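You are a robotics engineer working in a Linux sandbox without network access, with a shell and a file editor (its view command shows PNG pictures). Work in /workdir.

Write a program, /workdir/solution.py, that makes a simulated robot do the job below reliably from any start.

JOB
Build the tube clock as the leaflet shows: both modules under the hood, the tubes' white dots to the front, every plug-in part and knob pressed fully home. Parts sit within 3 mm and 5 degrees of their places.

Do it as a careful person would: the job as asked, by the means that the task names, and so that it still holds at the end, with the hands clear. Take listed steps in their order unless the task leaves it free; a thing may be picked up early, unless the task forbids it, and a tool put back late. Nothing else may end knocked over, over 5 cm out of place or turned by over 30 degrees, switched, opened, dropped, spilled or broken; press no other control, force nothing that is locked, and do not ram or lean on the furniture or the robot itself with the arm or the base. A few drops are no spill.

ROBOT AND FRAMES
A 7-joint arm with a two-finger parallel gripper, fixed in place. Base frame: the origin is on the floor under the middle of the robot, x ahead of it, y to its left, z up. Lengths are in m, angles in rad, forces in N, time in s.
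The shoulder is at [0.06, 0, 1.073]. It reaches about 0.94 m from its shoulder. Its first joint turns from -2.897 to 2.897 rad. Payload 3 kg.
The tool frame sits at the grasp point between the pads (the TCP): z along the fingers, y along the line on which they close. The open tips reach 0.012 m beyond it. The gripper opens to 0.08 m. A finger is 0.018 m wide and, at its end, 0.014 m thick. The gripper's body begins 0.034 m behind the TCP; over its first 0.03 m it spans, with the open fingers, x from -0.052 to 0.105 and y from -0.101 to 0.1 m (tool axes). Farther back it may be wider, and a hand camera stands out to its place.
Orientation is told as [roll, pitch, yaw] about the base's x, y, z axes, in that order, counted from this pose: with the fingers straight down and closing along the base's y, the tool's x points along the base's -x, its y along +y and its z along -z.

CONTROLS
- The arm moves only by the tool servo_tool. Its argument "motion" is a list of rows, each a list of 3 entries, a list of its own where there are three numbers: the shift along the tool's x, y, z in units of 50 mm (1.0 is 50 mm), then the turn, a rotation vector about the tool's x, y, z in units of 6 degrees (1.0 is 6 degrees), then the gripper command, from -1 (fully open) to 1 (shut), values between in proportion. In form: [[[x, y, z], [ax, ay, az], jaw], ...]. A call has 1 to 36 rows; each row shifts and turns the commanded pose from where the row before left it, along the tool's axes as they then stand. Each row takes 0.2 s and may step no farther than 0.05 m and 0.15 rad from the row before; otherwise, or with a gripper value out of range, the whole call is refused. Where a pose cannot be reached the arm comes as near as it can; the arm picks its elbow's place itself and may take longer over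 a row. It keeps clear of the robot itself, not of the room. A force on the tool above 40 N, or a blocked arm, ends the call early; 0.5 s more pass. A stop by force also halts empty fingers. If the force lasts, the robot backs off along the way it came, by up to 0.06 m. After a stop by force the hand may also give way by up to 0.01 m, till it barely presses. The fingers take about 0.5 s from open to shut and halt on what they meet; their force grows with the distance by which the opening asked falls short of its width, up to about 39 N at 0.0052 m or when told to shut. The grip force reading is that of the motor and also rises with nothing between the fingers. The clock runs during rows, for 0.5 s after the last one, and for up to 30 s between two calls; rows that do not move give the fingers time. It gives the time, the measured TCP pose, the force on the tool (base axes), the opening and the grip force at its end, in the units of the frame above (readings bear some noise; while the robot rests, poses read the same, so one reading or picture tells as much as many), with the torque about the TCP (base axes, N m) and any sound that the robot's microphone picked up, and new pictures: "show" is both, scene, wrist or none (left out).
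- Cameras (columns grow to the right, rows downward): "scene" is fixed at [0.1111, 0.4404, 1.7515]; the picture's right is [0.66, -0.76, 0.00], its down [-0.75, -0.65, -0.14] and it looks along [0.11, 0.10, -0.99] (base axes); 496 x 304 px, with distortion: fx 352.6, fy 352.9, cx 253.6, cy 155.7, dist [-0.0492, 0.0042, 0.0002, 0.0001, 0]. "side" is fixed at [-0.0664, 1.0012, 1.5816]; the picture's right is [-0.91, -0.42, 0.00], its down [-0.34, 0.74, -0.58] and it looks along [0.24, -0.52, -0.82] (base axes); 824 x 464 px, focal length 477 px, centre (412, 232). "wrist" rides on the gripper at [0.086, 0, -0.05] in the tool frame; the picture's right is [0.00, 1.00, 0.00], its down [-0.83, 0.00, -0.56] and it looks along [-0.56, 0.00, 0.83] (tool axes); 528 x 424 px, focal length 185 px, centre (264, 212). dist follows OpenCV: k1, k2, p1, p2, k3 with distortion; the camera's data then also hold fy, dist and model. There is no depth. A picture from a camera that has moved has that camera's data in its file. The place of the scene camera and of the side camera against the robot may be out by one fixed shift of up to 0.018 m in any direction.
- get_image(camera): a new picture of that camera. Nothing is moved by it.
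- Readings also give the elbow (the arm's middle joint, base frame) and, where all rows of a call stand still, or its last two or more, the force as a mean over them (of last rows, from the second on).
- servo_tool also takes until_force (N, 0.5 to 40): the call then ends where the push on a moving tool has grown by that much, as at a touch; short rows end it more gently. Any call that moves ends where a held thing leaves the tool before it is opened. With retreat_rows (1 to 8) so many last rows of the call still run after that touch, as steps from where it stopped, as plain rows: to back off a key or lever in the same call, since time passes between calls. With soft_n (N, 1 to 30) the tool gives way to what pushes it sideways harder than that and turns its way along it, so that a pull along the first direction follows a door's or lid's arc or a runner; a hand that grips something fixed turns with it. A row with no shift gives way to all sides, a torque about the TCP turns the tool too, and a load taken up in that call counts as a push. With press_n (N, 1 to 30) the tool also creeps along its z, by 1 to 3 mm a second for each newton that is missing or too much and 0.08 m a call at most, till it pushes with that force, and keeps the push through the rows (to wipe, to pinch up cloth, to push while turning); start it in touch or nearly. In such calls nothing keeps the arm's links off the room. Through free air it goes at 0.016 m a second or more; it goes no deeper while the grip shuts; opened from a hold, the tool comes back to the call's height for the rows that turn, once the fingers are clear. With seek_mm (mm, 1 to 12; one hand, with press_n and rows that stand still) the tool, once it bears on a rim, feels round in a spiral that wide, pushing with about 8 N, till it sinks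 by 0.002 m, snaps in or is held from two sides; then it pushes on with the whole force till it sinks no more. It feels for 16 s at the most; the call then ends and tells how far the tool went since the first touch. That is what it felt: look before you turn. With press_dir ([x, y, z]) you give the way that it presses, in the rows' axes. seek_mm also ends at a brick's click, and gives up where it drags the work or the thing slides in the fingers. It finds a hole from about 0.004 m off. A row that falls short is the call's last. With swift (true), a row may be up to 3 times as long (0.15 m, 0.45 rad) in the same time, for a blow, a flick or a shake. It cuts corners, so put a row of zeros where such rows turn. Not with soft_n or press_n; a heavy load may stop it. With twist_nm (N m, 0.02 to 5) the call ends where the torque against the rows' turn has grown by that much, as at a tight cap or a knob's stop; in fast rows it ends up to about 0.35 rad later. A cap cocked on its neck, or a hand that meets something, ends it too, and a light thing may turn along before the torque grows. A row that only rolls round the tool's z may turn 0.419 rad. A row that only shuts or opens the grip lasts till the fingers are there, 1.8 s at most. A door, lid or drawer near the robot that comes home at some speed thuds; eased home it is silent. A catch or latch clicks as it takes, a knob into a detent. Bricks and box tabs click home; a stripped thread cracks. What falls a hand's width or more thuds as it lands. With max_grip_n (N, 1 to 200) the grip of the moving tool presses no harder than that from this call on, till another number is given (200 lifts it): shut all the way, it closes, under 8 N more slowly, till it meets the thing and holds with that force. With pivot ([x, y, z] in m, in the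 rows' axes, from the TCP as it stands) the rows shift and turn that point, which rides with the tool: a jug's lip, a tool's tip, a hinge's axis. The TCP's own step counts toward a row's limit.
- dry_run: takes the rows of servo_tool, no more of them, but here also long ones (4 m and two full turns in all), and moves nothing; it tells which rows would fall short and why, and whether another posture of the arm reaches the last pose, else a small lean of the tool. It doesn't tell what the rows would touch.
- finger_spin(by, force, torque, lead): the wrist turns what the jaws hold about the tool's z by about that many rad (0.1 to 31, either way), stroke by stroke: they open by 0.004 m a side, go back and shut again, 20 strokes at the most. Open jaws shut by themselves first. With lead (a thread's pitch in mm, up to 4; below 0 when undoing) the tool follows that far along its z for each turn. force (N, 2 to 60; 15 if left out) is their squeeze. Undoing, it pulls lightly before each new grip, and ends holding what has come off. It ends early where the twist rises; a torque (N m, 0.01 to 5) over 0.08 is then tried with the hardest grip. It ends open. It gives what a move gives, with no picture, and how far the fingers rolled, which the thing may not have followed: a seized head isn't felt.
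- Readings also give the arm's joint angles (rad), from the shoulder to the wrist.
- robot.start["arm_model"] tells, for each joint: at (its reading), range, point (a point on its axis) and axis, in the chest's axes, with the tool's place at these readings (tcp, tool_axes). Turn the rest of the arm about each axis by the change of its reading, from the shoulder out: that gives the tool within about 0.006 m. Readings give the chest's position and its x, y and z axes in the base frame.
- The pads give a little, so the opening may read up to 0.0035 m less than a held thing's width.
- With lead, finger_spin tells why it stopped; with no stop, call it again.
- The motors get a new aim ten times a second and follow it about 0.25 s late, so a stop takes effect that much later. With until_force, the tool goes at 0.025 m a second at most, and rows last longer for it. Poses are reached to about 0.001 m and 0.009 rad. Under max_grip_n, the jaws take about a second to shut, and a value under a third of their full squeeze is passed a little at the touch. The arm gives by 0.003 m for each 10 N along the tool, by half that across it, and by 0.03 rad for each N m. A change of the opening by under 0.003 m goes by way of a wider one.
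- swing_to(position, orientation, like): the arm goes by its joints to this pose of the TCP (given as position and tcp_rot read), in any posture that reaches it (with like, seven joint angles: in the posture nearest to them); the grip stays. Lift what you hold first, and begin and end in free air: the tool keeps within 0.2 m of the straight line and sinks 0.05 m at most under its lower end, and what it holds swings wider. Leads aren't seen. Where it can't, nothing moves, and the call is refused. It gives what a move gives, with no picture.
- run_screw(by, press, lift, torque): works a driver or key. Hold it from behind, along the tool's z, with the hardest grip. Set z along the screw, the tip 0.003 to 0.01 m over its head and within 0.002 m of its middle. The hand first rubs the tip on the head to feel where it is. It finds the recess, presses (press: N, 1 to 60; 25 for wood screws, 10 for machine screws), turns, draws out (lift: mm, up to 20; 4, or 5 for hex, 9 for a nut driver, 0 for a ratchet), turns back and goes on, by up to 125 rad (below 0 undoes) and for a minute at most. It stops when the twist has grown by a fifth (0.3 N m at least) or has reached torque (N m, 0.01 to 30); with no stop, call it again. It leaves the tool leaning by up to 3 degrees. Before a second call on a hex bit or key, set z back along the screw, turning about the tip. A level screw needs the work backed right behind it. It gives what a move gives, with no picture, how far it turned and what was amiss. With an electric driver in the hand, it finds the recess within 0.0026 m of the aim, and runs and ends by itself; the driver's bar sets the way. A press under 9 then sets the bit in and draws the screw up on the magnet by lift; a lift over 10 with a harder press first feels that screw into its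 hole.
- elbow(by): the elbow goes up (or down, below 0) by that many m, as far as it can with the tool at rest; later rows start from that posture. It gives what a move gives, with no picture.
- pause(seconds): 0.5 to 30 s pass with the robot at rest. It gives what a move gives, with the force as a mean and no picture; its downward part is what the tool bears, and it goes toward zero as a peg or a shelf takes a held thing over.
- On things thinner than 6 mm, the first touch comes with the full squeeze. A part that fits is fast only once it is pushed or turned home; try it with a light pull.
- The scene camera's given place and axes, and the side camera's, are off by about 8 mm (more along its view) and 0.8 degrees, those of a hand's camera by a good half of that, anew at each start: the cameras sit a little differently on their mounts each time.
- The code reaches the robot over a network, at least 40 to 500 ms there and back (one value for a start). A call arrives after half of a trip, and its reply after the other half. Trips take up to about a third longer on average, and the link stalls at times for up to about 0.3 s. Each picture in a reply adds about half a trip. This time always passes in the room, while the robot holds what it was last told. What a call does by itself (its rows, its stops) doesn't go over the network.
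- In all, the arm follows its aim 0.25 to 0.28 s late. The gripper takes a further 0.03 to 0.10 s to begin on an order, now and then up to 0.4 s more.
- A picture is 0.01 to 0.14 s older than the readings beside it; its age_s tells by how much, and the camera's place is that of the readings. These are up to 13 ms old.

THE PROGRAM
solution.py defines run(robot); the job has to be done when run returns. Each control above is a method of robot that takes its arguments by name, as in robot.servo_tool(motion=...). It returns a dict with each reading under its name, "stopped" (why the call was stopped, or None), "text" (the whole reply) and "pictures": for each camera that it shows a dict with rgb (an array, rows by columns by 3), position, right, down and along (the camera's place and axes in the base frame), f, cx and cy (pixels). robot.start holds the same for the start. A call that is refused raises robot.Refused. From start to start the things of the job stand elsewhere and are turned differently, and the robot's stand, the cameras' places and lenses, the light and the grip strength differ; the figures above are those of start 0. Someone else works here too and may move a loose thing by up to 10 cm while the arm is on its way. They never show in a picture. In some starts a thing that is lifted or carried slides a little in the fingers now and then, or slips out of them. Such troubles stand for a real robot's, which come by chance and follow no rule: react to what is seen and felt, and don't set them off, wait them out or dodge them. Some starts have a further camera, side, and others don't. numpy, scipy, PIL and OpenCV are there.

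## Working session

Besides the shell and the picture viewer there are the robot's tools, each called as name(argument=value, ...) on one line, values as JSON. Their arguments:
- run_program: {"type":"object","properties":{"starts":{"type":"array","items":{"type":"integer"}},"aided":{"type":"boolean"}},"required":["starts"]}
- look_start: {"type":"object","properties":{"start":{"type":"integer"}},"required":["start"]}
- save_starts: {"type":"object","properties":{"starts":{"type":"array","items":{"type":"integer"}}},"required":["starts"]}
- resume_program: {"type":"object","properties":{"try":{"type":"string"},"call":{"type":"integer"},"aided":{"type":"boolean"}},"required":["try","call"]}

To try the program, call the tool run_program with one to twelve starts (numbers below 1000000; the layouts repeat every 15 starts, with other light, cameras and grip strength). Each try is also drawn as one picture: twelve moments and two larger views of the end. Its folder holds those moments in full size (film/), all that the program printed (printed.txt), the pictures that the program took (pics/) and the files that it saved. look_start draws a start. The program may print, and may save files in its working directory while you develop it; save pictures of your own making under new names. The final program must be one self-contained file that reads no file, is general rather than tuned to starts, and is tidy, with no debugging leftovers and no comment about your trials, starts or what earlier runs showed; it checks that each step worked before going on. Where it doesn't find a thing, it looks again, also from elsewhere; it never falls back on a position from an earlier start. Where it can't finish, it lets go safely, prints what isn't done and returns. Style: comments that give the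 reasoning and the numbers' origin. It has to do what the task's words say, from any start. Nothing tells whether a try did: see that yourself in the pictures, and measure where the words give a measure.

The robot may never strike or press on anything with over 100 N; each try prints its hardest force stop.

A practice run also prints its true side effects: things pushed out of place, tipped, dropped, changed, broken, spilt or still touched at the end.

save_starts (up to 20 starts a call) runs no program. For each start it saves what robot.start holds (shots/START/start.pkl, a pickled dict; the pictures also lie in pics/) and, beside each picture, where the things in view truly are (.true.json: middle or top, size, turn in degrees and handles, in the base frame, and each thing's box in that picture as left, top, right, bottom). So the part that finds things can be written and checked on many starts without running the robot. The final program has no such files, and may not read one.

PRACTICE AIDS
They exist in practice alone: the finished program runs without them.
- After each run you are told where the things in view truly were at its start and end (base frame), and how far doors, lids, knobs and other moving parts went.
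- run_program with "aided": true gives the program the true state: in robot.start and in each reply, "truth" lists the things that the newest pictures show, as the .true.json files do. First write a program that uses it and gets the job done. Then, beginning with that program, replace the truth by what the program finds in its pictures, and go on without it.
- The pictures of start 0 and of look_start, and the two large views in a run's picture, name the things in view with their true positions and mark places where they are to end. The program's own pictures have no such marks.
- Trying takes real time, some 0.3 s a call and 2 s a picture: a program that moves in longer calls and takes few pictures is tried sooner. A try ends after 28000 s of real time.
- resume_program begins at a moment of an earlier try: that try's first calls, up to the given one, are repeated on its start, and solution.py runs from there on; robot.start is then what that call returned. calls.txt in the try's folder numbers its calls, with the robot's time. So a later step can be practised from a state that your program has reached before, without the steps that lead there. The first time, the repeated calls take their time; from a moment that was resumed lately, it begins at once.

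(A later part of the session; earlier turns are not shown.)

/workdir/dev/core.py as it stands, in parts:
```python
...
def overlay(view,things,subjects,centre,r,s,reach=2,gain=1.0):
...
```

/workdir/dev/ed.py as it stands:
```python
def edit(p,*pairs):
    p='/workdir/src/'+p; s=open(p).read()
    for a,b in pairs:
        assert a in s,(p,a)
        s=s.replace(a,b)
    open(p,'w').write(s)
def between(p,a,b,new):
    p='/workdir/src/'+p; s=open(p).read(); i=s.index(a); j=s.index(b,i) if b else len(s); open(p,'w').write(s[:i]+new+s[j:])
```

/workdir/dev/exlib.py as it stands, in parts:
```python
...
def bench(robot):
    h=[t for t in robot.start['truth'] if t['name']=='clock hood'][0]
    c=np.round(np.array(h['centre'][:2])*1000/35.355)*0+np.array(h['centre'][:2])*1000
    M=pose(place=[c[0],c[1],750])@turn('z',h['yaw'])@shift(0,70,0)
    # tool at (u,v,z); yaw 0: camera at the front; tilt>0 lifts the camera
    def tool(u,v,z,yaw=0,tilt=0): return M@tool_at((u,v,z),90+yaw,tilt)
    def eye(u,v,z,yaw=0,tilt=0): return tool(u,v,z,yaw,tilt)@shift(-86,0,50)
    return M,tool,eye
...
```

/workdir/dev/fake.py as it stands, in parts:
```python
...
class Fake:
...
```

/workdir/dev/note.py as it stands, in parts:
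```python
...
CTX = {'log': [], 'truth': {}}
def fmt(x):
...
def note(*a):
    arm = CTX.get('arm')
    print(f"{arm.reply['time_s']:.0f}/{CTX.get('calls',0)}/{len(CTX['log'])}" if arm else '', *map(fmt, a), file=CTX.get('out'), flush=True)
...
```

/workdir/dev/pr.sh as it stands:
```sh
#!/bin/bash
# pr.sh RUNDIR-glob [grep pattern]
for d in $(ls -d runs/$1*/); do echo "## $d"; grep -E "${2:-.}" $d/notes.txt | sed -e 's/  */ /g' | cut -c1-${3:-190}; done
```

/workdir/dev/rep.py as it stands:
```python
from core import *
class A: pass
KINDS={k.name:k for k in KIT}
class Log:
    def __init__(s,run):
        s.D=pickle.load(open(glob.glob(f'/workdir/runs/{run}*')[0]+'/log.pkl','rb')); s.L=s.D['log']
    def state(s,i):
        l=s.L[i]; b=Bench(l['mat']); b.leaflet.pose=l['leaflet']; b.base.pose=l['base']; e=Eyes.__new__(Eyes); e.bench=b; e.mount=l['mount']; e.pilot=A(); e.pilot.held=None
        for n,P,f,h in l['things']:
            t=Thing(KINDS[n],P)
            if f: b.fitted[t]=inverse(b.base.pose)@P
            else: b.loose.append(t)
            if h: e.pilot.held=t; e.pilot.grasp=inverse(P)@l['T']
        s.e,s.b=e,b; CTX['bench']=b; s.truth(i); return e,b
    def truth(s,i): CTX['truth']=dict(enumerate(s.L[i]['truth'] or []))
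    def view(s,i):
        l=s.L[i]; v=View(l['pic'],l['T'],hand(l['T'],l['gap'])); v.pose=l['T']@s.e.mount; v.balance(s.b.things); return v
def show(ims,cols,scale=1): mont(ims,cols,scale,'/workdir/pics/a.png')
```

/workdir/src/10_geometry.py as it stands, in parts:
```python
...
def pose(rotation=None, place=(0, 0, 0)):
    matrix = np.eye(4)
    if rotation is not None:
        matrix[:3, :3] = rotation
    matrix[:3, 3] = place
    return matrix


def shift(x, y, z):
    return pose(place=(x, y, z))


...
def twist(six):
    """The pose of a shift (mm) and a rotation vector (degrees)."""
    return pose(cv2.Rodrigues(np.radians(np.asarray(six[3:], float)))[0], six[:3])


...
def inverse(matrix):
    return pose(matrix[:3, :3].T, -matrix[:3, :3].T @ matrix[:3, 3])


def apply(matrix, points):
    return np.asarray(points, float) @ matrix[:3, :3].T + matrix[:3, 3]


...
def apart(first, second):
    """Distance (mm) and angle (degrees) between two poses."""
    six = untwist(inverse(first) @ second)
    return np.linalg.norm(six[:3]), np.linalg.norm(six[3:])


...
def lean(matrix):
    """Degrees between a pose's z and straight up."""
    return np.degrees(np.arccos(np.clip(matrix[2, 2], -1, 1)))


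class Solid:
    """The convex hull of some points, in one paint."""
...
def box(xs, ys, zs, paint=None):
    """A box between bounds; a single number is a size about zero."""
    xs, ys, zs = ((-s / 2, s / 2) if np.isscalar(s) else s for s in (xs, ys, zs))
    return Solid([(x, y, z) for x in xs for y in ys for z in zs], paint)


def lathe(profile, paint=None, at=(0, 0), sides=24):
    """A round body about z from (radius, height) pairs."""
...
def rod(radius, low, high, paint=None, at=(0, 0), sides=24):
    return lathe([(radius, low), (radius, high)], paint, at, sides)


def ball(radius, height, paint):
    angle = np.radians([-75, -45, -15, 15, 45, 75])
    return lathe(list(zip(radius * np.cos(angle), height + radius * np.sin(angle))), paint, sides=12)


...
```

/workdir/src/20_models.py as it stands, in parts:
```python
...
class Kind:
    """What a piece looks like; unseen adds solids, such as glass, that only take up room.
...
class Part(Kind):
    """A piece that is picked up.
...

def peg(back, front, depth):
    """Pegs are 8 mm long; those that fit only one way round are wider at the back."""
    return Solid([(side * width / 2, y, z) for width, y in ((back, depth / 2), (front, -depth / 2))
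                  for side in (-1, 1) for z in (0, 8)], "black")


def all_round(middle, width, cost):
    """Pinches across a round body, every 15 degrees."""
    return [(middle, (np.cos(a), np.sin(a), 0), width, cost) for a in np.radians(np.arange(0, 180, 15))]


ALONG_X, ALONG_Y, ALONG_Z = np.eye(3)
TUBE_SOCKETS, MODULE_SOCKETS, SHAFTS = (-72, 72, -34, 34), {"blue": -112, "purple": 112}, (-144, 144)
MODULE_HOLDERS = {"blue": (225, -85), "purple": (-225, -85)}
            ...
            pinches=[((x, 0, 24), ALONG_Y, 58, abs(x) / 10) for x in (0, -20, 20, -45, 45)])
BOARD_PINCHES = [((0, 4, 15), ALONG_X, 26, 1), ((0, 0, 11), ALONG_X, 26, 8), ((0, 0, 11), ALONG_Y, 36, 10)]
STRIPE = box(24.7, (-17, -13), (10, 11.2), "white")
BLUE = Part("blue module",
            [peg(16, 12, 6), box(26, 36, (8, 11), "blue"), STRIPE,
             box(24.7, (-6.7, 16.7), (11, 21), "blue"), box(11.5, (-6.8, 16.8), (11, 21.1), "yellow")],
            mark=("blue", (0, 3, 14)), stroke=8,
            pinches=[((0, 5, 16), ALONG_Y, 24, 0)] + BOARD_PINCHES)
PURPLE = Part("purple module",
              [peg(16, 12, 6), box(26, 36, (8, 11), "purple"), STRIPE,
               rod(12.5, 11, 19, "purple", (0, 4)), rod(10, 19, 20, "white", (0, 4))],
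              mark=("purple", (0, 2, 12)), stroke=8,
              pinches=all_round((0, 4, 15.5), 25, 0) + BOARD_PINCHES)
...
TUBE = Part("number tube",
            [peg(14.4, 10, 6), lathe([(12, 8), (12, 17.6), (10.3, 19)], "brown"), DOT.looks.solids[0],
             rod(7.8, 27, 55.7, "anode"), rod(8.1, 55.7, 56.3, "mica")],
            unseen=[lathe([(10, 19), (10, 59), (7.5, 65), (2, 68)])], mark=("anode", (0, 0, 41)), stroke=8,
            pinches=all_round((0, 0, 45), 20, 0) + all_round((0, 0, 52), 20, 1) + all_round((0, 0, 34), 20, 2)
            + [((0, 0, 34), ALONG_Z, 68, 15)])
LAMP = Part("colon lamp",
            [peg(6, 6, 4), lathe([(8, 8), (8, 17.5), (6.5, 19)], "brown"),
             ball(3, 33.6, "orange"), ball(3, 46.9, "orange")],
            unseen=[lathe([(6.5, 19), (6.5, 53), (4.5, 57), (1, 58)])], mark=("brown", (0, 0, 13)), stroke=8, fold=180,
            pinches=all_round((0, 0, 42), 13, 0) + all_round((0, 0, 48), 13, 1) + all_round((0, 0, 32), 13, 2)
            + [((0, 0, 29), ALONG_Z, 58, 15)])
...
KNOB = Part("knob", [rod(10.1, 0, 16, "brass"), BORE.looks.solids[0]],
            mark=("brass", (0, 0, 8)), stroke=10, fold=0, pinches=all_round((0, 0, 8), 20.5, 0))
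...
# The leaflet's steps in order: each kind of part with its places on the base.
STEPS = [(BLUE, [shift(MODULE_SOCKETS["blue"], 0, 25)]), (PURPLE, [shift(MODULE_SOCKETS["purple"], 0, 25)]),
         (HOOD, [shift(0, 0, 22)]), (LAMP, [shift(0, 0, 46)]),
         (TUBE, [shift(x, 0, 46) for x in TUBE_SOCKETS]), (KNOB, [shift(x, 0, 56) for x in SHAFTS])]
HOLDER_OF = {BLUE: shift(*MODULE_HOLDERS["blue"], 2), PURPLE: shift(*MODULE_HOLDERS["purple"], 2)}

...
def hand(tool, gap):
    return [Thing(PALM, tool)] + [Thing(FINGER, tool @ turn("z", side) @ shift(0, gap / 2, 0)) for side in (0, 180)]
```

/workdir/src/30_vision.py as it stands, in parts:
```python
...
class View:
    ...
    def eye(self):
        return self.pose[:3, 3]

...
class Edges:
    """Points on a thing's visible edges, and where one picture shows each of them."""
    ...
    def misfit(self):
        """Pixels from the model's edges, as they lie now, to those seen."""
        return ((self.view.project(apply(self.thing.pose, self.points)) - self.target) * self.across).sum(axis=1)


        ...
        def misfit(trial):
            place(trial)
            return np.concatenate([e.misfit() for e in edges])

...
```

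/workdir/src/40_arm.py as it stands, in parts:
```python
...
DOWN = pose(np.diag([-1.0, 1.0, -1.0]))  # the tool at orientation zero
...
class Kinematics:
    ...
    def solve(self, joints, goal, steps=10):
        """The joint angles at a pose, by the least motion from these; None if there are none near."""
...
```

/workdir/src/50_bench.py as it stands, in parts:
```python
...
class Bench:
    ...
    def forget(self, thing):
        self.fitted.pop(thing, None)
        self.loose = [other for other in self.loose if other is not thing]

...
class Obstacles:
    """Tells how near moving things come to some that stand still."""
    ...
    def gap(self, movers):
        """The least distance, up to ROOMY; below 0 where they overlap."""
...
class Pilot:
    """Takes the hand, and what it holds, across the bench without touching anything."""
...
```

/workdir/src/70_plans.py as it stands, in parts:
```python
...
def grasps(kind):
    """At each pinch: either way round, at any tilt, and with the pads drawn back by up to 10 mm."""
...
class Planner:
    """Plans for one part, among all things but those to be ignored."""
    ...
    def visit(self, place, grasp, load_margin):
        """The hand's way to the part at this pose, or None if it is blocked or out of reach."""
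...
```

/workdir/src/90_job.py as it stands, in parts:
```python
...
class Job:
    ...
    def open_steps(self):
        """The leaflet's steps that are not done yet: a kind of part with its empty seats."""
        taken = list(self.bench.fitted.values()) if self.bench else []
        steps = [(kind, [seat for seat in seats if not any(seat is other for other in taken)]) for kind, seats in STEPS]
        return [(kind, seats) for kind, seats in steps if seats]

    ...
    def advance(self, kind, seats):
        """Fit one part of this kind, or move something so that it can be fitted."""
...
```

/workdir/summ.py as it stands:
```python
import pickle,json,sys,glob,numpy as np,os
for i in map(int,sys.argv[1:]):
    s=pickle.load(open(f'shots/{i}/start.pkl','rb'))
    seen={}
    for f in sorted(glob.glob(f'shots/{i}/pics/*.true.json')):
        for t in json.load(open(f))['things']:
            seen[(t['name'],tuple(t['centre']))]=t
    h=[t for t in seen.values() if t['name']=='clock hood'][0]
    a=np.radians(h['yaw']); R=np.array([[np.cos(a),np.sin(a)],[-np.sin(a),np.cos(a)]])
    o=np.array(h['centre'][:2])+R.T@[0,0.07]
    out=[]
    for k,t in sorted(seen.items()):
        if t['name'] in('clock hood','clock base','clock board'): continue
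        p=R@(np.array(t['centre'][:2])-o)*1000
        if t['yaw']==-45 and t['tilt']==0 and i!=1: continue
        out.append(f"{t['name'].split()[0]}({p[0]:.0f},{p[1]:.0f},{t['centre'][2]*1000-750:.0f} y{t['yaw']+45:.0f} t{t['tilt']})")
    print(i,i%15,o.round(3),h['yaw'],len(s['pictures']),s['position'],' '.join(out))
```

View /workdir/pics/a.png

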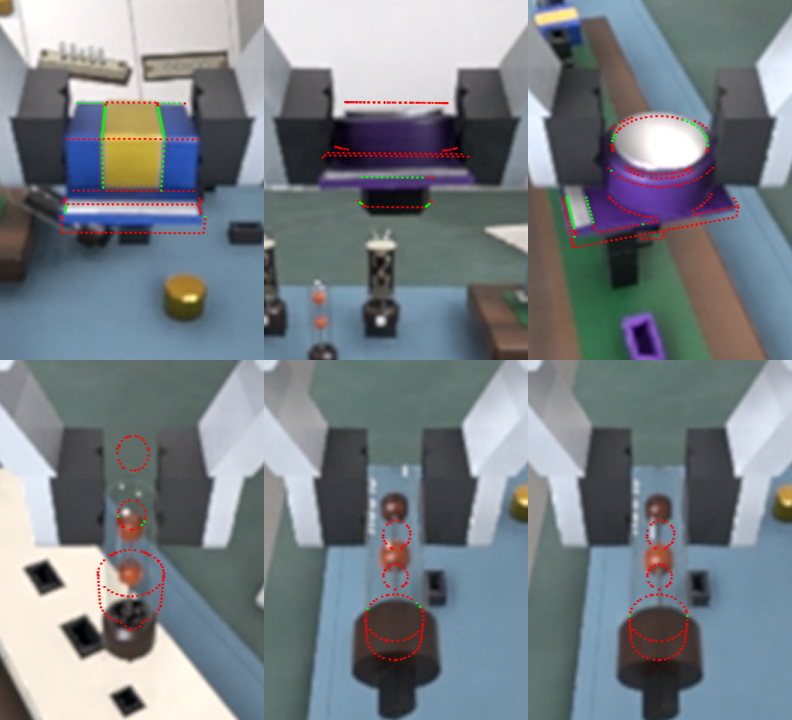

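```bash
cd /workdir/dev && cat > dims2.py <<'E'
from rep import *
import sys
def mk_blue(p): return [peg2(p), box(p['bw'], p['bd'], (p['b0'], p['b1']), "blue"), box(p['sw'], (p['s0'], p['s1']), (p['b1']-.5, p['b1']+.1), "white"),
   box(p['w'], (p['y0'], p['y1']), (p['b1'], p['h']), "blue"), box(p['yw'], (p['y0']-.1, p['y1']+.1), (p['b1'], p['h']+.1), "yellow")]
def mk_purple(p): return [peg2(p), box(p['bw'], p['bd'], (p['b0'], p['b1']), "purple"), box(p['sw'], (p['s0'], p['s1']), (p['b1']-.5, p['b1']+.1), "white"),
   rod(p['r'], p['b1'], p['h'], "purple", (0, p['y'])), rod(p['r2'], p['h'], p['h2'], "white", (0, p['y']))]
def peg2(p): return Solid([(s*w/2,y,z) for w,y in ((p['pb'],p['pd']/2),(p['pf'],-p['pd']/2)) for s in (-1,1) for z in (0,p['b0'])],"black")
def mk_tube(p): return [peg2(p), lathe([(p['r'], p['b0']), (p['r'], p['z1']), (p['r2'], p['z2'])], "brown"), box(p['dw'], (-p['r']-.3, -11), (p['d0'], p['d1']), "white"),
   rod(p['ra'], p['a0'], p['a1'], "anode"), rod(p['rm'], p['a1'], p['a1']+.6, "mica")]
def mk_lamp(p): return [peg2(p), lathe([(p['r'], p['b0']), (p['r'], p['z1']), (p['r2'], p['z2'])], "brown"), ball(p['rb'], p['h1'], "orange"), ball(p['rb'], p['h2'], "orange")]
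def mk_knob(p): return [rod(p['r'], 0, p['h'], "brass")]
MOD=dict(pb=16,pf=12,pd=6,bw=26,bd=36,b0=9,b1=11,sw=24.7,s0=-17,s1=-13)
M={'blue':(BLUE,mk_blue,dict(MOD,w=24.7,y0=-6.7,y1=16.7,h=21,yw=11.5)),'purple':(PURPLE,mk_purple,dict(MOD,r=12.5,h=19,y=4,r2=10,h2=20)),
 'tube':(TUBE,mk_tube,dict(pb=14.4,pf=10,pd=6,b0=8,r=12,z1=17.6,r2=10.3,z2=19,dw=4.6,d0=11.3,d1=15.9,ra=7.8,a0=27,a1=55.7,rm=8.1)),
 'lamp':(LAMP,mk_lamp,dict(pb=6,pf=6,pd=4,b0=8,r=8,z1=17.5,r2=6.5,z2=19,rb=3,h1=33.6,h2=46.9)),'knob':(KNOB,mk_knob,dict(r=10.1,h=16))}
kind,mk,p=M[sys.argv[1]]; names=list(p); p0=dict(p)
def true_of(l,P):
    T=[t for t in (l['truth'] or []) if kind.name.split()[0].replace('knob','brass') in t['name']]
    m=apply(P,kind.body.middle); 
    return min([(np.linalg.norm(np.array(t['centre'])*1000-m),abs(t['tilt']-lean(P))) for t in T],default=(99,99))
inst=[]
for run in sys.argv[2:]:
    L=Log(run); seen=[]
    for j,l in enumerate(L.L):
        for n,P,f,h in l['things']:
            if n!=kind.name or f or h or any(apart(P,Q)[0]<3 for Q in seen): continue
            if j+1<len(L.L):
                nx=[Q for n2,Q,f2,h2 in L.L[j+1]['things'] if n2==n and apart(P,Q)[0]<3 and not h2]
                if nx: P=nx[0]
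            seen.append(P); obs=[]
            for i in range(max(j-3,0),len(L.L)):
                li=L.L[i]; e,b=L.state(max(i,j)); eye=(li['T']@e.mount)[:3,3]
                me=[t for t in b.loose if t.kind is kind and apart(t.pose,P)[0]<3 and t is not e.pilot.held]
                if me:
                    if np.linalg.norm(eye-me[0].middle)<215 and true_of(li,P)[0]<2.5: me[0].pose=P; obs.append((L.view(i),b.things,me[0],P,False))
                else:
                    t=e.pilot.held
                    if t and t.kind is kind and true_of(li,t.pose)[0]<1.7 and true_of(li,t.pose)[1]<1.5: obs.append((L.view(i),b.things,t,t.pose,True))
                    break
            if len(obs)>=3: inst.append(obs[:3]+obs[3:][-3:])
inst=inst[:9]
print(len(inst),'instances',[(len(o),sum(x[4] for x in o)) for o in inst])
D=np.zeros((len(inst),12)); N=len(names)
def pose_of(k,o,d): return o[3]@twist(d[:6])@(twist(d[6:]) if o[4] else np.eye(4))
for it,reach in enumerate((4,3,2,2,2)):
    K=Kind('k',mk(p)); ver=lambda q:[s.points for s in mk(q)]
    V0=ver(p); dV=[[(a-b)/.05 for a,b in zip(ver(dict(p,**{n:p[n]+.05})),V0)] for n in names]
    idx=np.vstack([s.edges[:,:2] for s in K.looks.solids]); dE=np.array([[d[o][ix] for o,ix in zip(K.looks.owner,idx)] for d in dV])
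    J=[];r=[];w=[]
    for k,obs in enumerate(inst):
        for o in obs:
            v,things,t=o[:3]; t.kind=K; t.pose=pose_of(k,o,D[k]); e=Edges(v,t,things,reach)
            if not len(e.points): continue
            a,b=K.looks.ends[:,0],K.looks.ends[:,1]; s=np.clip(((e.points[:,None]-a)*(b-a)).sum(2)/((b-a)**2).sum(1),0,1)
            dist=np.linalg.norm(a+s[...,None]*(b-a)-e.points[:,None],axis=2)+(K.looks.owner!=e.owner[:,None]); ei=dist.argmin(1); s=s[np.arange(len(ei)),ei][:,None]
            m=e.misfit(); j=np.zeros((len(m),N+D.size)); pts=e.points
            for q in range(N): e.points=pts+.01*(dE[q,ei,0]*(1-s)+dE[q,ei,1]*s); j[:,q]=(e.misfit()-m)/.01
            e.points=pts
            for q in range(12): t.pose=pose_of(k,o,D[k]+.01*np.eye(12)[q]); j[:,N+12*k+q]=(e.misfit()-m)/.01
            J.append(j);r.append(m);w.append(e.weight/2)
    J,r,w=np.vstack(J),np.concatenate(r),np.concatenate(w)
    x=np.r_[[p[n]-p0[n] for n in names],D.ravel()]; sp=np.r_[[.7]*N,np.tile([1,1,.5,2,2,3,.15,.3,.15,.3,.3,1],len(inst))]; c=np.zeros(len(x))
    for tol in np.geomspace(reach,1,5):
        tr=w**2/(1+((r+J@c)/tol)**2)**2; H=(J.T*tr)@J+np.diag(sp**-2.); c=-np.linalg.solve(H,(J.T*tr)@r+x/sp**2)
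    for q,n in enumerate(names): p[n]+=c[q]
    D+=c[N:].reshape(D.shape); print('share',np.mean((abs(r)<1)&(w>0)).round(3),end=' ')
sd=np.sqrt(np.diag(np.linalg.inv(H)))
print('\n'+' '.join(f"{n}={p[n]:.1f}({p0[n]:g},±{sd[q]:.1f})" for q,n in enumerate(names)))
print('z/tilt',[(round((inverse(Log(sys.argv[2]).L[-1]['mat'])@np.eye(4))[2,2]*(pose_of(k,o[0],D[k])[2,3]-750),1),round(lean(pose_of(k,o[0],D[k])))) for k,o in enumerate(inst)])
E
export OMP_NUM_THREADS=1; (for k in blue purple knob; do python3 dims2.py $k 014 017_start0 017_start4 017_start8; done > /tmp/a 2>&1 &  for k in tube lamp; do python3 dims2.py $k 017_start4 017_start0 014 017_start8; done > /tmp/b 2>&1; wait); cat /tmp/a /tmp/b | sed 's/np.float64//g'
```

```text
5 instances [(6, 1), (6, 1), (6, 1), (3, 1), (6, 0)]
share 0.67 share 0.741 share 0.741 share 0.734 share 0.729 
pb=14.9(16,±0.5) pf=10.8(12,±0.5) pd=5.7(6,±0.3) bw=25.9(26,±0.2) bd=35.8(36,±0.2) b0=9.1(9,±0.2) b1=11.0(11,±0.2) sw=24.6(24.7,±0.1) s0=-17.2(-17,±0.1) s1=-13.1(-13,±0.1) w=24.5(24.7,±0.1) y0=-6.7(-6.7,±0.1) y1=17.3(16.7,±0.1) h=20.3(21,±0.2) yw=11.7(11.5,±0.0)
z/tilt [((2.7), 2), ((2.8), 1), ((1.4), 29), ((2.2), 1), ((1.2), 29)]
5 instances [(6, 0), (6, 1), (6, 0), (4, 0), (6, 0)]
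share 0.655 share 0.682 share 0.706 share 0.698 share 0.693 
pb=15.4(16,±0.6) pf=11.6(12,±0.7) pd=5.8(6,±0.4) bw=26.2(26,±0.1) bd=36.0(36,±0.1) b0=9.1(9,±0.2) b1=10.5(11,±0.2) sw=24.5(24.7,±0.1) s0=-17.3(-17,±0.1) s1=-13.2(-13,±0.1) r=12.7(12.5,±0.0) h=19.2(19,±0.2) y=3.9(4,±0.1) r2=10.0(10,±0.0) h2=19.9(20,±0.2)
z/tilt [((2.5), 1), ((2.7), 1), ((1.3), 30), ((0.1), 1), ((1.0), 30)]
8 instances [(6, 1), (6, 1), (6, 0), (6, 0), (6, 0), (6, 0), (6, 0), (6, 0)]
share 0.85 share 0.899 share 0.904 share 0.899 share 0.895 
r=9.8(10.1,±0.0) h=15.4(16,±0.1)
z/tilt [((0.5), 1), ((0.7), 1), ((0.9), 1), ((0.6), 0), ((0.1), 1), ((0.0), 0), ((-0.0), 0), ((-0.0), 1)]
9 instances [(6, 0), (6, 0), (6, 0), (6, 0), (3, 0), (6, 1), (6, 1), (6, 1), (6, 1)]
share 0.704 share 0.768 share 0.774 share 0.773 share 0.781 
pb=13.4(14.4,±0.3) pf=8.9(10,±0.3) pd=5.2(6,±0.3) b0=7.9(8,±0.1) r=11.7(12,±0.0) z1=16.6(17.6,±0.1) r2=9.4(10.3,±0.1) z2=18.7(19,±0.1) dw=4.6(4.6,±0.1) d0=10.0(11.3,±0.2) d1=15.2(15.9,±0.3) ra=7.7(7.8,±0.0) a0=24.2(27,±0.1) a1=55.0(55.7,±0.1) rm=8.2(8.1,±0.0)
z/tilt [((2.3), 0), ((2.2), 0), ((5.5), 58), ((12.5), 93), ((0.1), 0), ((3.0), 0), ((2.7), 0), ((2.7), 0), ((12.9), 93)]
8 instances [(6, 0), (5, 1), (4, 0), (5, 1), (5, 1), (5, 1), (5, 1), (3, 0)]
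share 0.647 share 0.743 share 0.759 share 0.755 share 0.759 
pb=4.7(6,±0.2) pf=4.8(6,±0.2) pd=4.6(4,±0.1) b0=7.6(8,±0.1) r=7.4(8,±0.0) z1=16.5(17.5,±0.1) r2=6.1(6.5,±0.0) z2=18.3(19,±0.1) rb=3.0(3,±0.0) h1=33.1(33.6,±0.1) h2=46.1(46.9,±0.1)
z/tilt [((0.5), 0), ((8.4), 93), ((7.7), 91), ((8.3), 93), ((8.4), 93), ((-9.0), 0), ((0.8), 0), ((0.2), 0)]
```

```bash
cd /workdir && python3 - <<'E'
import sys; sys.path.insert(0,'dev')
from ed import *
between('20_models.py','def peg(','def all_round','''def peg(back, front, depth, length):
    """Pegs that fit only one way round are wider at the back."""
    return Solid([(side * width / 2, y, z) for width, y in ((back, depth / 2), (front, -depth / 2))
                  for side in (-1, 1) for z in (0, length)], "black")


''')
between('20_models.py','BOARD_PINCHES =','KIT =','''BOARD_PINCHES = [((0, 4, 15), ALONG_X, 26, 1), ((0, 0, 10), ALONG_X, 26, 8), ((0, 0, 10), ALONG_Y, 36, 10)]
MODULE_PEG, STRIPE = peg(15.2, 11.2, 5.8, 9.1), box(24.6, (-17.2, -13.1), (10, 10.9), "white")
BLUE = Part("blue module",
            [MODULE_PEG, box(26, 36, (9.1, 10.8), "blue"), STRIPE,
             box(24.5, (-6.7, 17.3), (10.8, 20.2), "blue"), box(11.7, (-6.8, 17.4), (10.8, 20.3), "yellow")],
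            mark=("blue", (0, 3, 14)), stroke=7,
            pinches=[((0, 5, 16), ALONG_Y, 24, 0)] + BOARD_PINCHES)
PURPLE = Part("purple module",
              [MODULE_PEG, box(26, 36, (9.1, 10.8), "purple"), STRIPE,
               rod(12.7, 10.8, 19.3, "purple", (0, 4)), rod(10, 19.3, 20, "white", (0, 4))],
              mark=("purple", (0, 2, 12)), stroke=7,
              pinches=all_round((0, 4, 15.5), 25, 0) + BOARD_PINCHES)
DOT = Kind("white dot", [box(4.6, (-12, -11), (10.6, 15.6), "white"), rod(11.7, 8.2, 17)])
TUBE = Part("number tube",
            [peg(13.6, 9.2, 5.4, 8.2), lathe([(11.7, 8.2), (11.7, 17), (9.5, 19)], "brown"), DOT.looks.solids[0],
             rod(7.7, 24.6, 55.4, "anode"), rod(8.2, 55.4, 56, "mica")],
            unseen=[lathe([(10, 19), (10, 59), (7.5, 65), (2, 68)])], mark=("anode", (0, 0, 41)), stroke=8,
            pinches=all_round((0, 0, 41), 20, 0) + all_round((0, 0, 50), 20, 1) + all_round((0, 0, 34), 20, 2)
            + [((0, 0, 34), ALONG_Z, 68, 15)])
LAMP = Part("colon lamp",
            [peg(5.6, 5.6, 3.8, 8), lathe([(7.4, 8), (7.4, 16.9), (6.1, 18.7)], "brown"),
             ball(3, 33.5, "orange"), ball(3, 46.5, "orange")],
            unseen=[lathe([(6.5, 19), (6.5, 53), (4.5, 57), (1, 58)])], mark=("brown", (0, 0, 13)), stroke=8, fold=180,
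            pinches=all_round((0, 0, 33), 13, 0) + all_round((0, 0, 41), 13, 1.5) + all_round((0, 0, 48), 13, 4)
            + [((0, 0, 29), ALONG_Z, 58, 15)])
BORE = Kind("bore", [rod(3, -0.1, 1, "hole", sides=12), rod(9.85, 0, 15.7)])
KNOB = Part("knob", [rod(9.85, 0, 15.7, "brass"), BORE.looks.solids[0]],
            mark=("brass", (0, 0, 8)), stroke=10, fold=0, pinches=all_round((0, 0, 8), 20.5, 0))
''')
edit('20_models.py',('''[shift(MODULE_SOCKETS["blue"], 0, 25)]''','''[shift(MODULE_SOCKETS["blue"], 0, 26)]'''),('''[shift(MODULE_SOCKETS["purple"], 0, 25)]''','''[shift(MODULE_SOCKETS["purple"], 0, 26)]'''),
 ('''["blue"], 2), PURPLE: shift(*MODULE_HOLDERS["purple"], 2)}''','''["blue"], 2.5), PURPLE: shift(*MODULE_HOLDERS["purple"], 2.5)}'''))
E
cd dev; cat > t5.py <<'E'
from rep import *
import fake
print([x for x in dir(fake) if not x.startswith('_')][:0]); 
E
cat fake.py | head -40; cat t4.py | head -40
```

```text
# offline stand-in for the robot: kinematics only
from core import *
class Fake:
    class Refused(Exception): pass
    def __init__(s,n):
        s.start=pickle.load(open(f'/workdir/shots/{n}/start.pkl','rb')); s.K=Kinematics(s.start); s.q=np.array(s.start['joint angles']); s.T=tool_pose(s.start); s.gap=.08; s.calls=0; s.t=0
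        s.start['truth']=list({(t['name'],tuple(t['centre'])):t for f in glob.glob(f'/workdir/shots/{n}/pics/*.true.json') for t in json.load(open(f))['things']}.values())
    def reply(s):
        s.calls+=1
        return dict(s.start,position=s.T[:3,3]/1000,tcp_rot=Rotation.from_matrix((s.T@DOWN)[:3,:3]).as_euler('xyz'),finger_gap=s.gap,**{'joint angles':s.q})
    def swing_to(s,position,orientation,like):
        s.T=tool_pose(dict(position=position,tcp_rot=orientation)); s.t+=.9+np.abs(s.q-like).max()/.75; s.q=np.array(like)
        if s.verbose: print('swing',s.T[:3,3].round(),s.q)
        return s.reply()
    verbose=False
    def servo_tool(s,motion,**k):
        for a,b,j in motion:
            s.T=s.T@twist(np.r_[np.array(a)*50,np.array(b)*6]); s.q=s.K.solve(s.q,s.T); s.gap=(1-j)*.04; s.t+=.2
        return s.reply()
from off import *
from fake import Fake
KN={'blue':BLUE,'purple':PURPLE,'number':TUBE,'colon':LAMP,'brass':KNOB}
n=int(sys.argv[1]); D,L,V,eyes,bench,view,truth=setup(f'../runs/012_start{n}'); CTX['bench']=bench
for i in range(7,len(L),3):
    t=L[i]['tag']; W=[view(l) for l in L[i:i+3]]; k=KN[t['name'].split()[0]]; it=iter(W+W[:1]); eyes.look=lambda *a:next(it)
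    eyes.inspect(Thing(k,shift(*(np.array(t['centre'])*1000-k.mark)))); truth=[u for u in truth if u['centre']!=t['centre']]
for t in truth:
    k=KN.get(t['name'].split()[0])
    if k: bench.loose.append(Thing(k,pose(place=np.array(t['centre'])*1000)@turn('z',t['yaw'])@shift(*-k.body.middle)))
job=Job(Fake(n)); job.bench=bench; job.pilot=Pilot(job.arm,bench); job.hands=A()
def done(plan,seat=None):
    t=plan.thing; t.pose=plan.goal; t.oriented=True
    if seat is not None: bench.forget(t); bench.fitted[t]=seat
job.hands.plug=job.hands.set_down=done
for i in range(20):
    if job.open_steps():
        t=time.time(); job.advance(*job.open_steps()[0]); print('   %.1f s'%(time.time()-t))
```

```bash
cd /workdir/dev && cat > seq.py <<'E'
# offline planner sequence from a logged state: seq.py RUN IDX
from rep import *
from fake import Fake
def job_at(run,i):
    L=Log(run); e,bench=L.state(i); n=int(run.split('start')[1])%15
    job=Job(Fake(n)); job.bench=bench; job.pilot=Pilot(job.arm,bench); job.hands=A(); CTX['pilot']=job.pilot
    for t in list(bench.fitted):
        bench.fitted[t]=min((s for k,ss in STEPS if k is t.kind for s in ss),key=lambda s:apart(s,bench.fitted[t])[0])
    for t in bench.loose: t.oriented=lean(t.pose)<5 or t.kind is not TUBE
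    def done(plan,seat=None):
        t=plan.thing; t.pose=plan.goal; t.oriented=True
        if seat is not None: bench.forget(t); bench.fitted[t]=seat
    job.hands.plug=job.hands.set_down=done
    return job,L
if __name__=='__main__':
    job,L=job_at(sys.argv[1],int(sys.argv[2]))
    for i in range(int(sys.argv[3]) if len(sys.argv)>3 else 20):
        if job.open_steps():
            t=time.time(); job.advance(*job.open_steps()[0]); print('   %.1f s'%(time.time()-t))
E
cat > t5.py <<'E'
from seq import *
job,L=job_at('017_start8',50); b=job.bench
for t in b.loose: note(t)
t=[t for t in b.loose if t.kind is BLUE][0]; P=Planner(job.pilot,t)
import collections
res=[]
for g in grasps(BLUE):
    tool=t.pose@g.pose
    if lean(tool@DOWN)<80 and g.is_clean:
        h=hand(tool,g.width+8); gaps={o.kind.name:round(Obstacles([o]).gap(h),1) for o in (b.mat,b.holders)}
        res.append((min(gaps.values()),fmt(g.pose[:3,3]),g.width,round(g.tilt),round(lean(tool@DOWN)),gaps,bool(P.visit(t.pose,g,-1.5))))
for r in sorted(res,key=lambda r:-r[0])[:14]: print(r)
ims=[overlay(L.view(i),b.things,[t,b.holders],t.middle,(50,50),3) for i in (7,8,9)]; show(ims,3)
E
OMP_NUM_THREADS=1 python3 t5.py | sed 's/np.float64//g'
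```

```text
0/0/0 <blue (227.1 -62.6 1.6) t30.3 y-104.9 err(-0.7 0.4 -0.2) t30 y-104>
0/0/0 <purple (-245.7 -59.2 1.3) t29.4 y-38.2 err(-0.2 0.4 -0.5) t30 y-38>
0/0/0 <knob (270 -19.9 0.2) t0.0 y109.1 err(-0.2 0.1 -0.5) t0 y0>
0/0/0 <knob (-306.2 -12.7 -0.1) t0.0 y-0.9 err(-0.8 -0.1 -0.8) t0 y9>
0/0/0 <number (299.9 70 2) t0.0 y-0.5 err(0 -0.6 -0.5) t0 y0>
0/0/0 <number (230 70 1.7) t0.0 y-0.7 err(0.1 0 -0.8) t0 y0>
0/0/0 <number (-299.5 94.8 13.5) t94.3 y-10.3 err(0.5 -0.9 -0.5) t93 y-9>
0/0/0 <number (-230.1 70.2 1.8) t0.0 y-0.3 err(-0.4 0 -0.7) t0 y0>
0/0/0 <colon (-194.1 3.4 0.5) t0.0 y74.6 err(0.21 -0.21 -0.04) t0 y186>
0/0/0 <hood (0 -69.7 0.1) t0.0 y-0.0 err(-0.11 -0.41 -0.32) t0 y0>
((1.2), '(0 0 10)', 36, 0, 30, {'mat': (1.2), 'holders': (10.0)}, False)
((1.2), '(0 0 10)', 36, 0, 30, {'mat': (1.2), 'holders': (10.0)}, False)
((0.1), '(0 -1 23.7)', 26, 30, 1, {'mat': (10.0), 'holders': (0.1)}, False)
((0.1), '(0 -1 23.7)', 26, 30, 1, {'mat': (10.0), 'holders': (0.1)}, False)
((-0.1), '(0 0 16)', 36, 0, 30, {'mat': (-0.1), 'holders': (10.0)}, False)
((-0.1), '(0 0 16)', 36, 0, 30, {'mat': (-0.1), 'holders': (10.0)}, False)
((-0.3), '(5.2 0 13)', 36, 60, 65, {'mat': (-0.3), 'holders': (8.1)}, False)
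((-0.5), '(-2.6 0 19.7)', 36, 15, 33, {'mat': (-0.5), 'holders': (9.4)}, False)
((-0.5), '(-2.6 0 19.7)', 36, 15, 33, {'mat': (-0.5), 'holders': (10.6)}, False)
((-0.6), '(0 0 12)', 36, 0, 30, {'mat': (-0.6), 'holders': (10.0)}, False)
((-0.6), '(0 0 12)', 36, 0, 30, {'mat': (-0.6), 'holders': (10.0)}, False)
((-0.7), '(1.4 0 11.4)', 36, 45, 53, {'mat': (-0.7), 'holders': (8.7)}, False)
((-0.7), '(1.4 0 11.4)', 36, 45, 53, {'mat': (-0.7), 'holders': (8.7)}, False)
((-0.8), '(-3.5 0 12)', 36, 60, 64, {'mat': (-0.8), 'holders': (2.4)}, False)
```

View /workdir/pics/a.png

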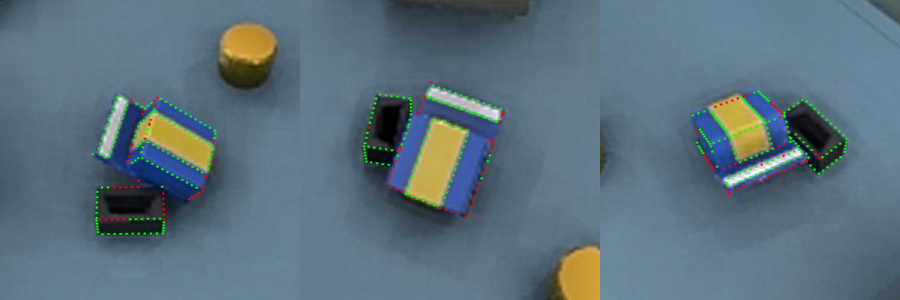

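```bash
cd /workdir && dev/pr.sh 017_start4 "seed|found|SETB" 200 | cut -d/ -f2- | cut -c1-120 | sed -n '10,42p'; python3 summ.py 4 | cut -c1-300
```

```text
46/19 seed number tube (204 64 19) 0.63 0.64
54/22 found 0.39 0.21 <number (156 59.2 26.8) t99.9 y-110.4 err(2.4 -1.2 -3.7) t58 y200>
54/22 seed number tube (-300 72 19) 0.62 0.64
62/25 found 0.43 0.83 <number (-300.3 69.8 2.6) t0.4 y18.1 err(0.14 -0.23 -0.11) t0 y0>
64/26 seed number tube (-232 72 19) 0.61 0.64
70/29 found 0.39 0.83 <number (-230.2 70.1 2.3) t0.1 y151.8 err(-0.5 0.1 -0.4) t0 y0>
72/30 seed number tube (-260 16 12) 0.57 0.64
78/33 found -0.22 0.22 <number (-252.9 6.1 63.5) t166.0 y-109.7 err(-27.2 -56.9 -6.3) t0 y0>
78/33 seed number tube (276 120 12) 0.51 0.64
84/36 found 0.22 0.26 <number (233.8 132.1 9.9) t94.8 y108.2 err(11.9 -2.6 -4.7) t93 y76>
84/36 seed colon lamp (208 64 19) 0.59 0.67
94/39 found 0.49 0.29 <colon (215.9 65.4 6.6) t52.1 y-110.6 err(451.6 47.8 -5.3) t0 y53>
94/39 seed colon lamp (276 120 12) 0.59 0.67
104/42 found 0.48 0.23 <colon (277.2 119.8 4.3) t29.4 y30.8 err(527.9 114.7 -0.1) t0 y53>
104/42 seed colon lamp (-260 16 12) 0.38 0.67
112/45 found 0.30 0.73 <colon (-259.4 17.3 0.6) t0.7 y-123.5 err(-0.49 0.05 -0.16) t0 y53>
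179/54 SETBACK the purple module does not sit right
194/61 seed purple module (-216 -88 5) 0.39 0.62
200/64 found 0.57 0.67 <purple (-224.1 -95.4 0.5) t0.7 y-0.1 err(-0.08 0.07 -0.22) t0 y0>
200/64 seed number tube (204 64 12) 0.62 0.66
208/67 found 0.55 0.63 <number (216 61.4 5.6) t57.8 y-95.1 err(0.3 0.1 -1.1) t59 y200>
208/67 seed number tube (276 132 5) 0.40 0.55
218/70 found 0.24 0.23 <number (233.5 134.4 11.1) t94.0 y96.2 err(11.5 -1.7 -3.1) t93 y76>
218/70 seed number tube (268 120 19) 0.38 0.55
226/73 found 0.24 0.20 <number (233.5 132.6 10) t91.8 y89.3 err(11.8 -1.5 -2.8) t93 y76>
226/73 seed number tube (256 136 5) 0.36 0.55
236/76 found 0.46 0.58 <number (289.6 124.1 12.8) t92.8 y-106.1 err(0.7 -0.3 -0.6) t93 y76>
285/84 found 0.45 0.81 <number (319.5 -72.2 0.4) t0.0 y146.7 err(-0.27 0.07 -0.36) t0 y-48>
355/89 SETBACK the colon lamp does not snap home
374/97 SETBACK the colon lamp does not show in the hand as it should
392/105 SETBACK the colon lamp does not show in the hand as it should
422/116 found 0.36 0.62 <colon (-96.7 -109.9 8.3) t91.7 y93.7 err(-0.01 0.32 -0.3) t93 y95>
453/121 found 0.30 0.59 <colon (-149.1 -110 7.8) t90.2 y90.5 err(-0.1 -0.8 0) t93 y-86>
4 4 [0.282 0.523] -45.0 3 [0.1032, 0.4366, 1.0205] blue(208,-73,10 y92 t30) brass(254,0,8 y40 t0) colon(-258,17,29 y53 t0) number(187,64,24 y200 t58) number(256,131,11 y76 t93) purple(-222,-54,10 y52 t30)
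```

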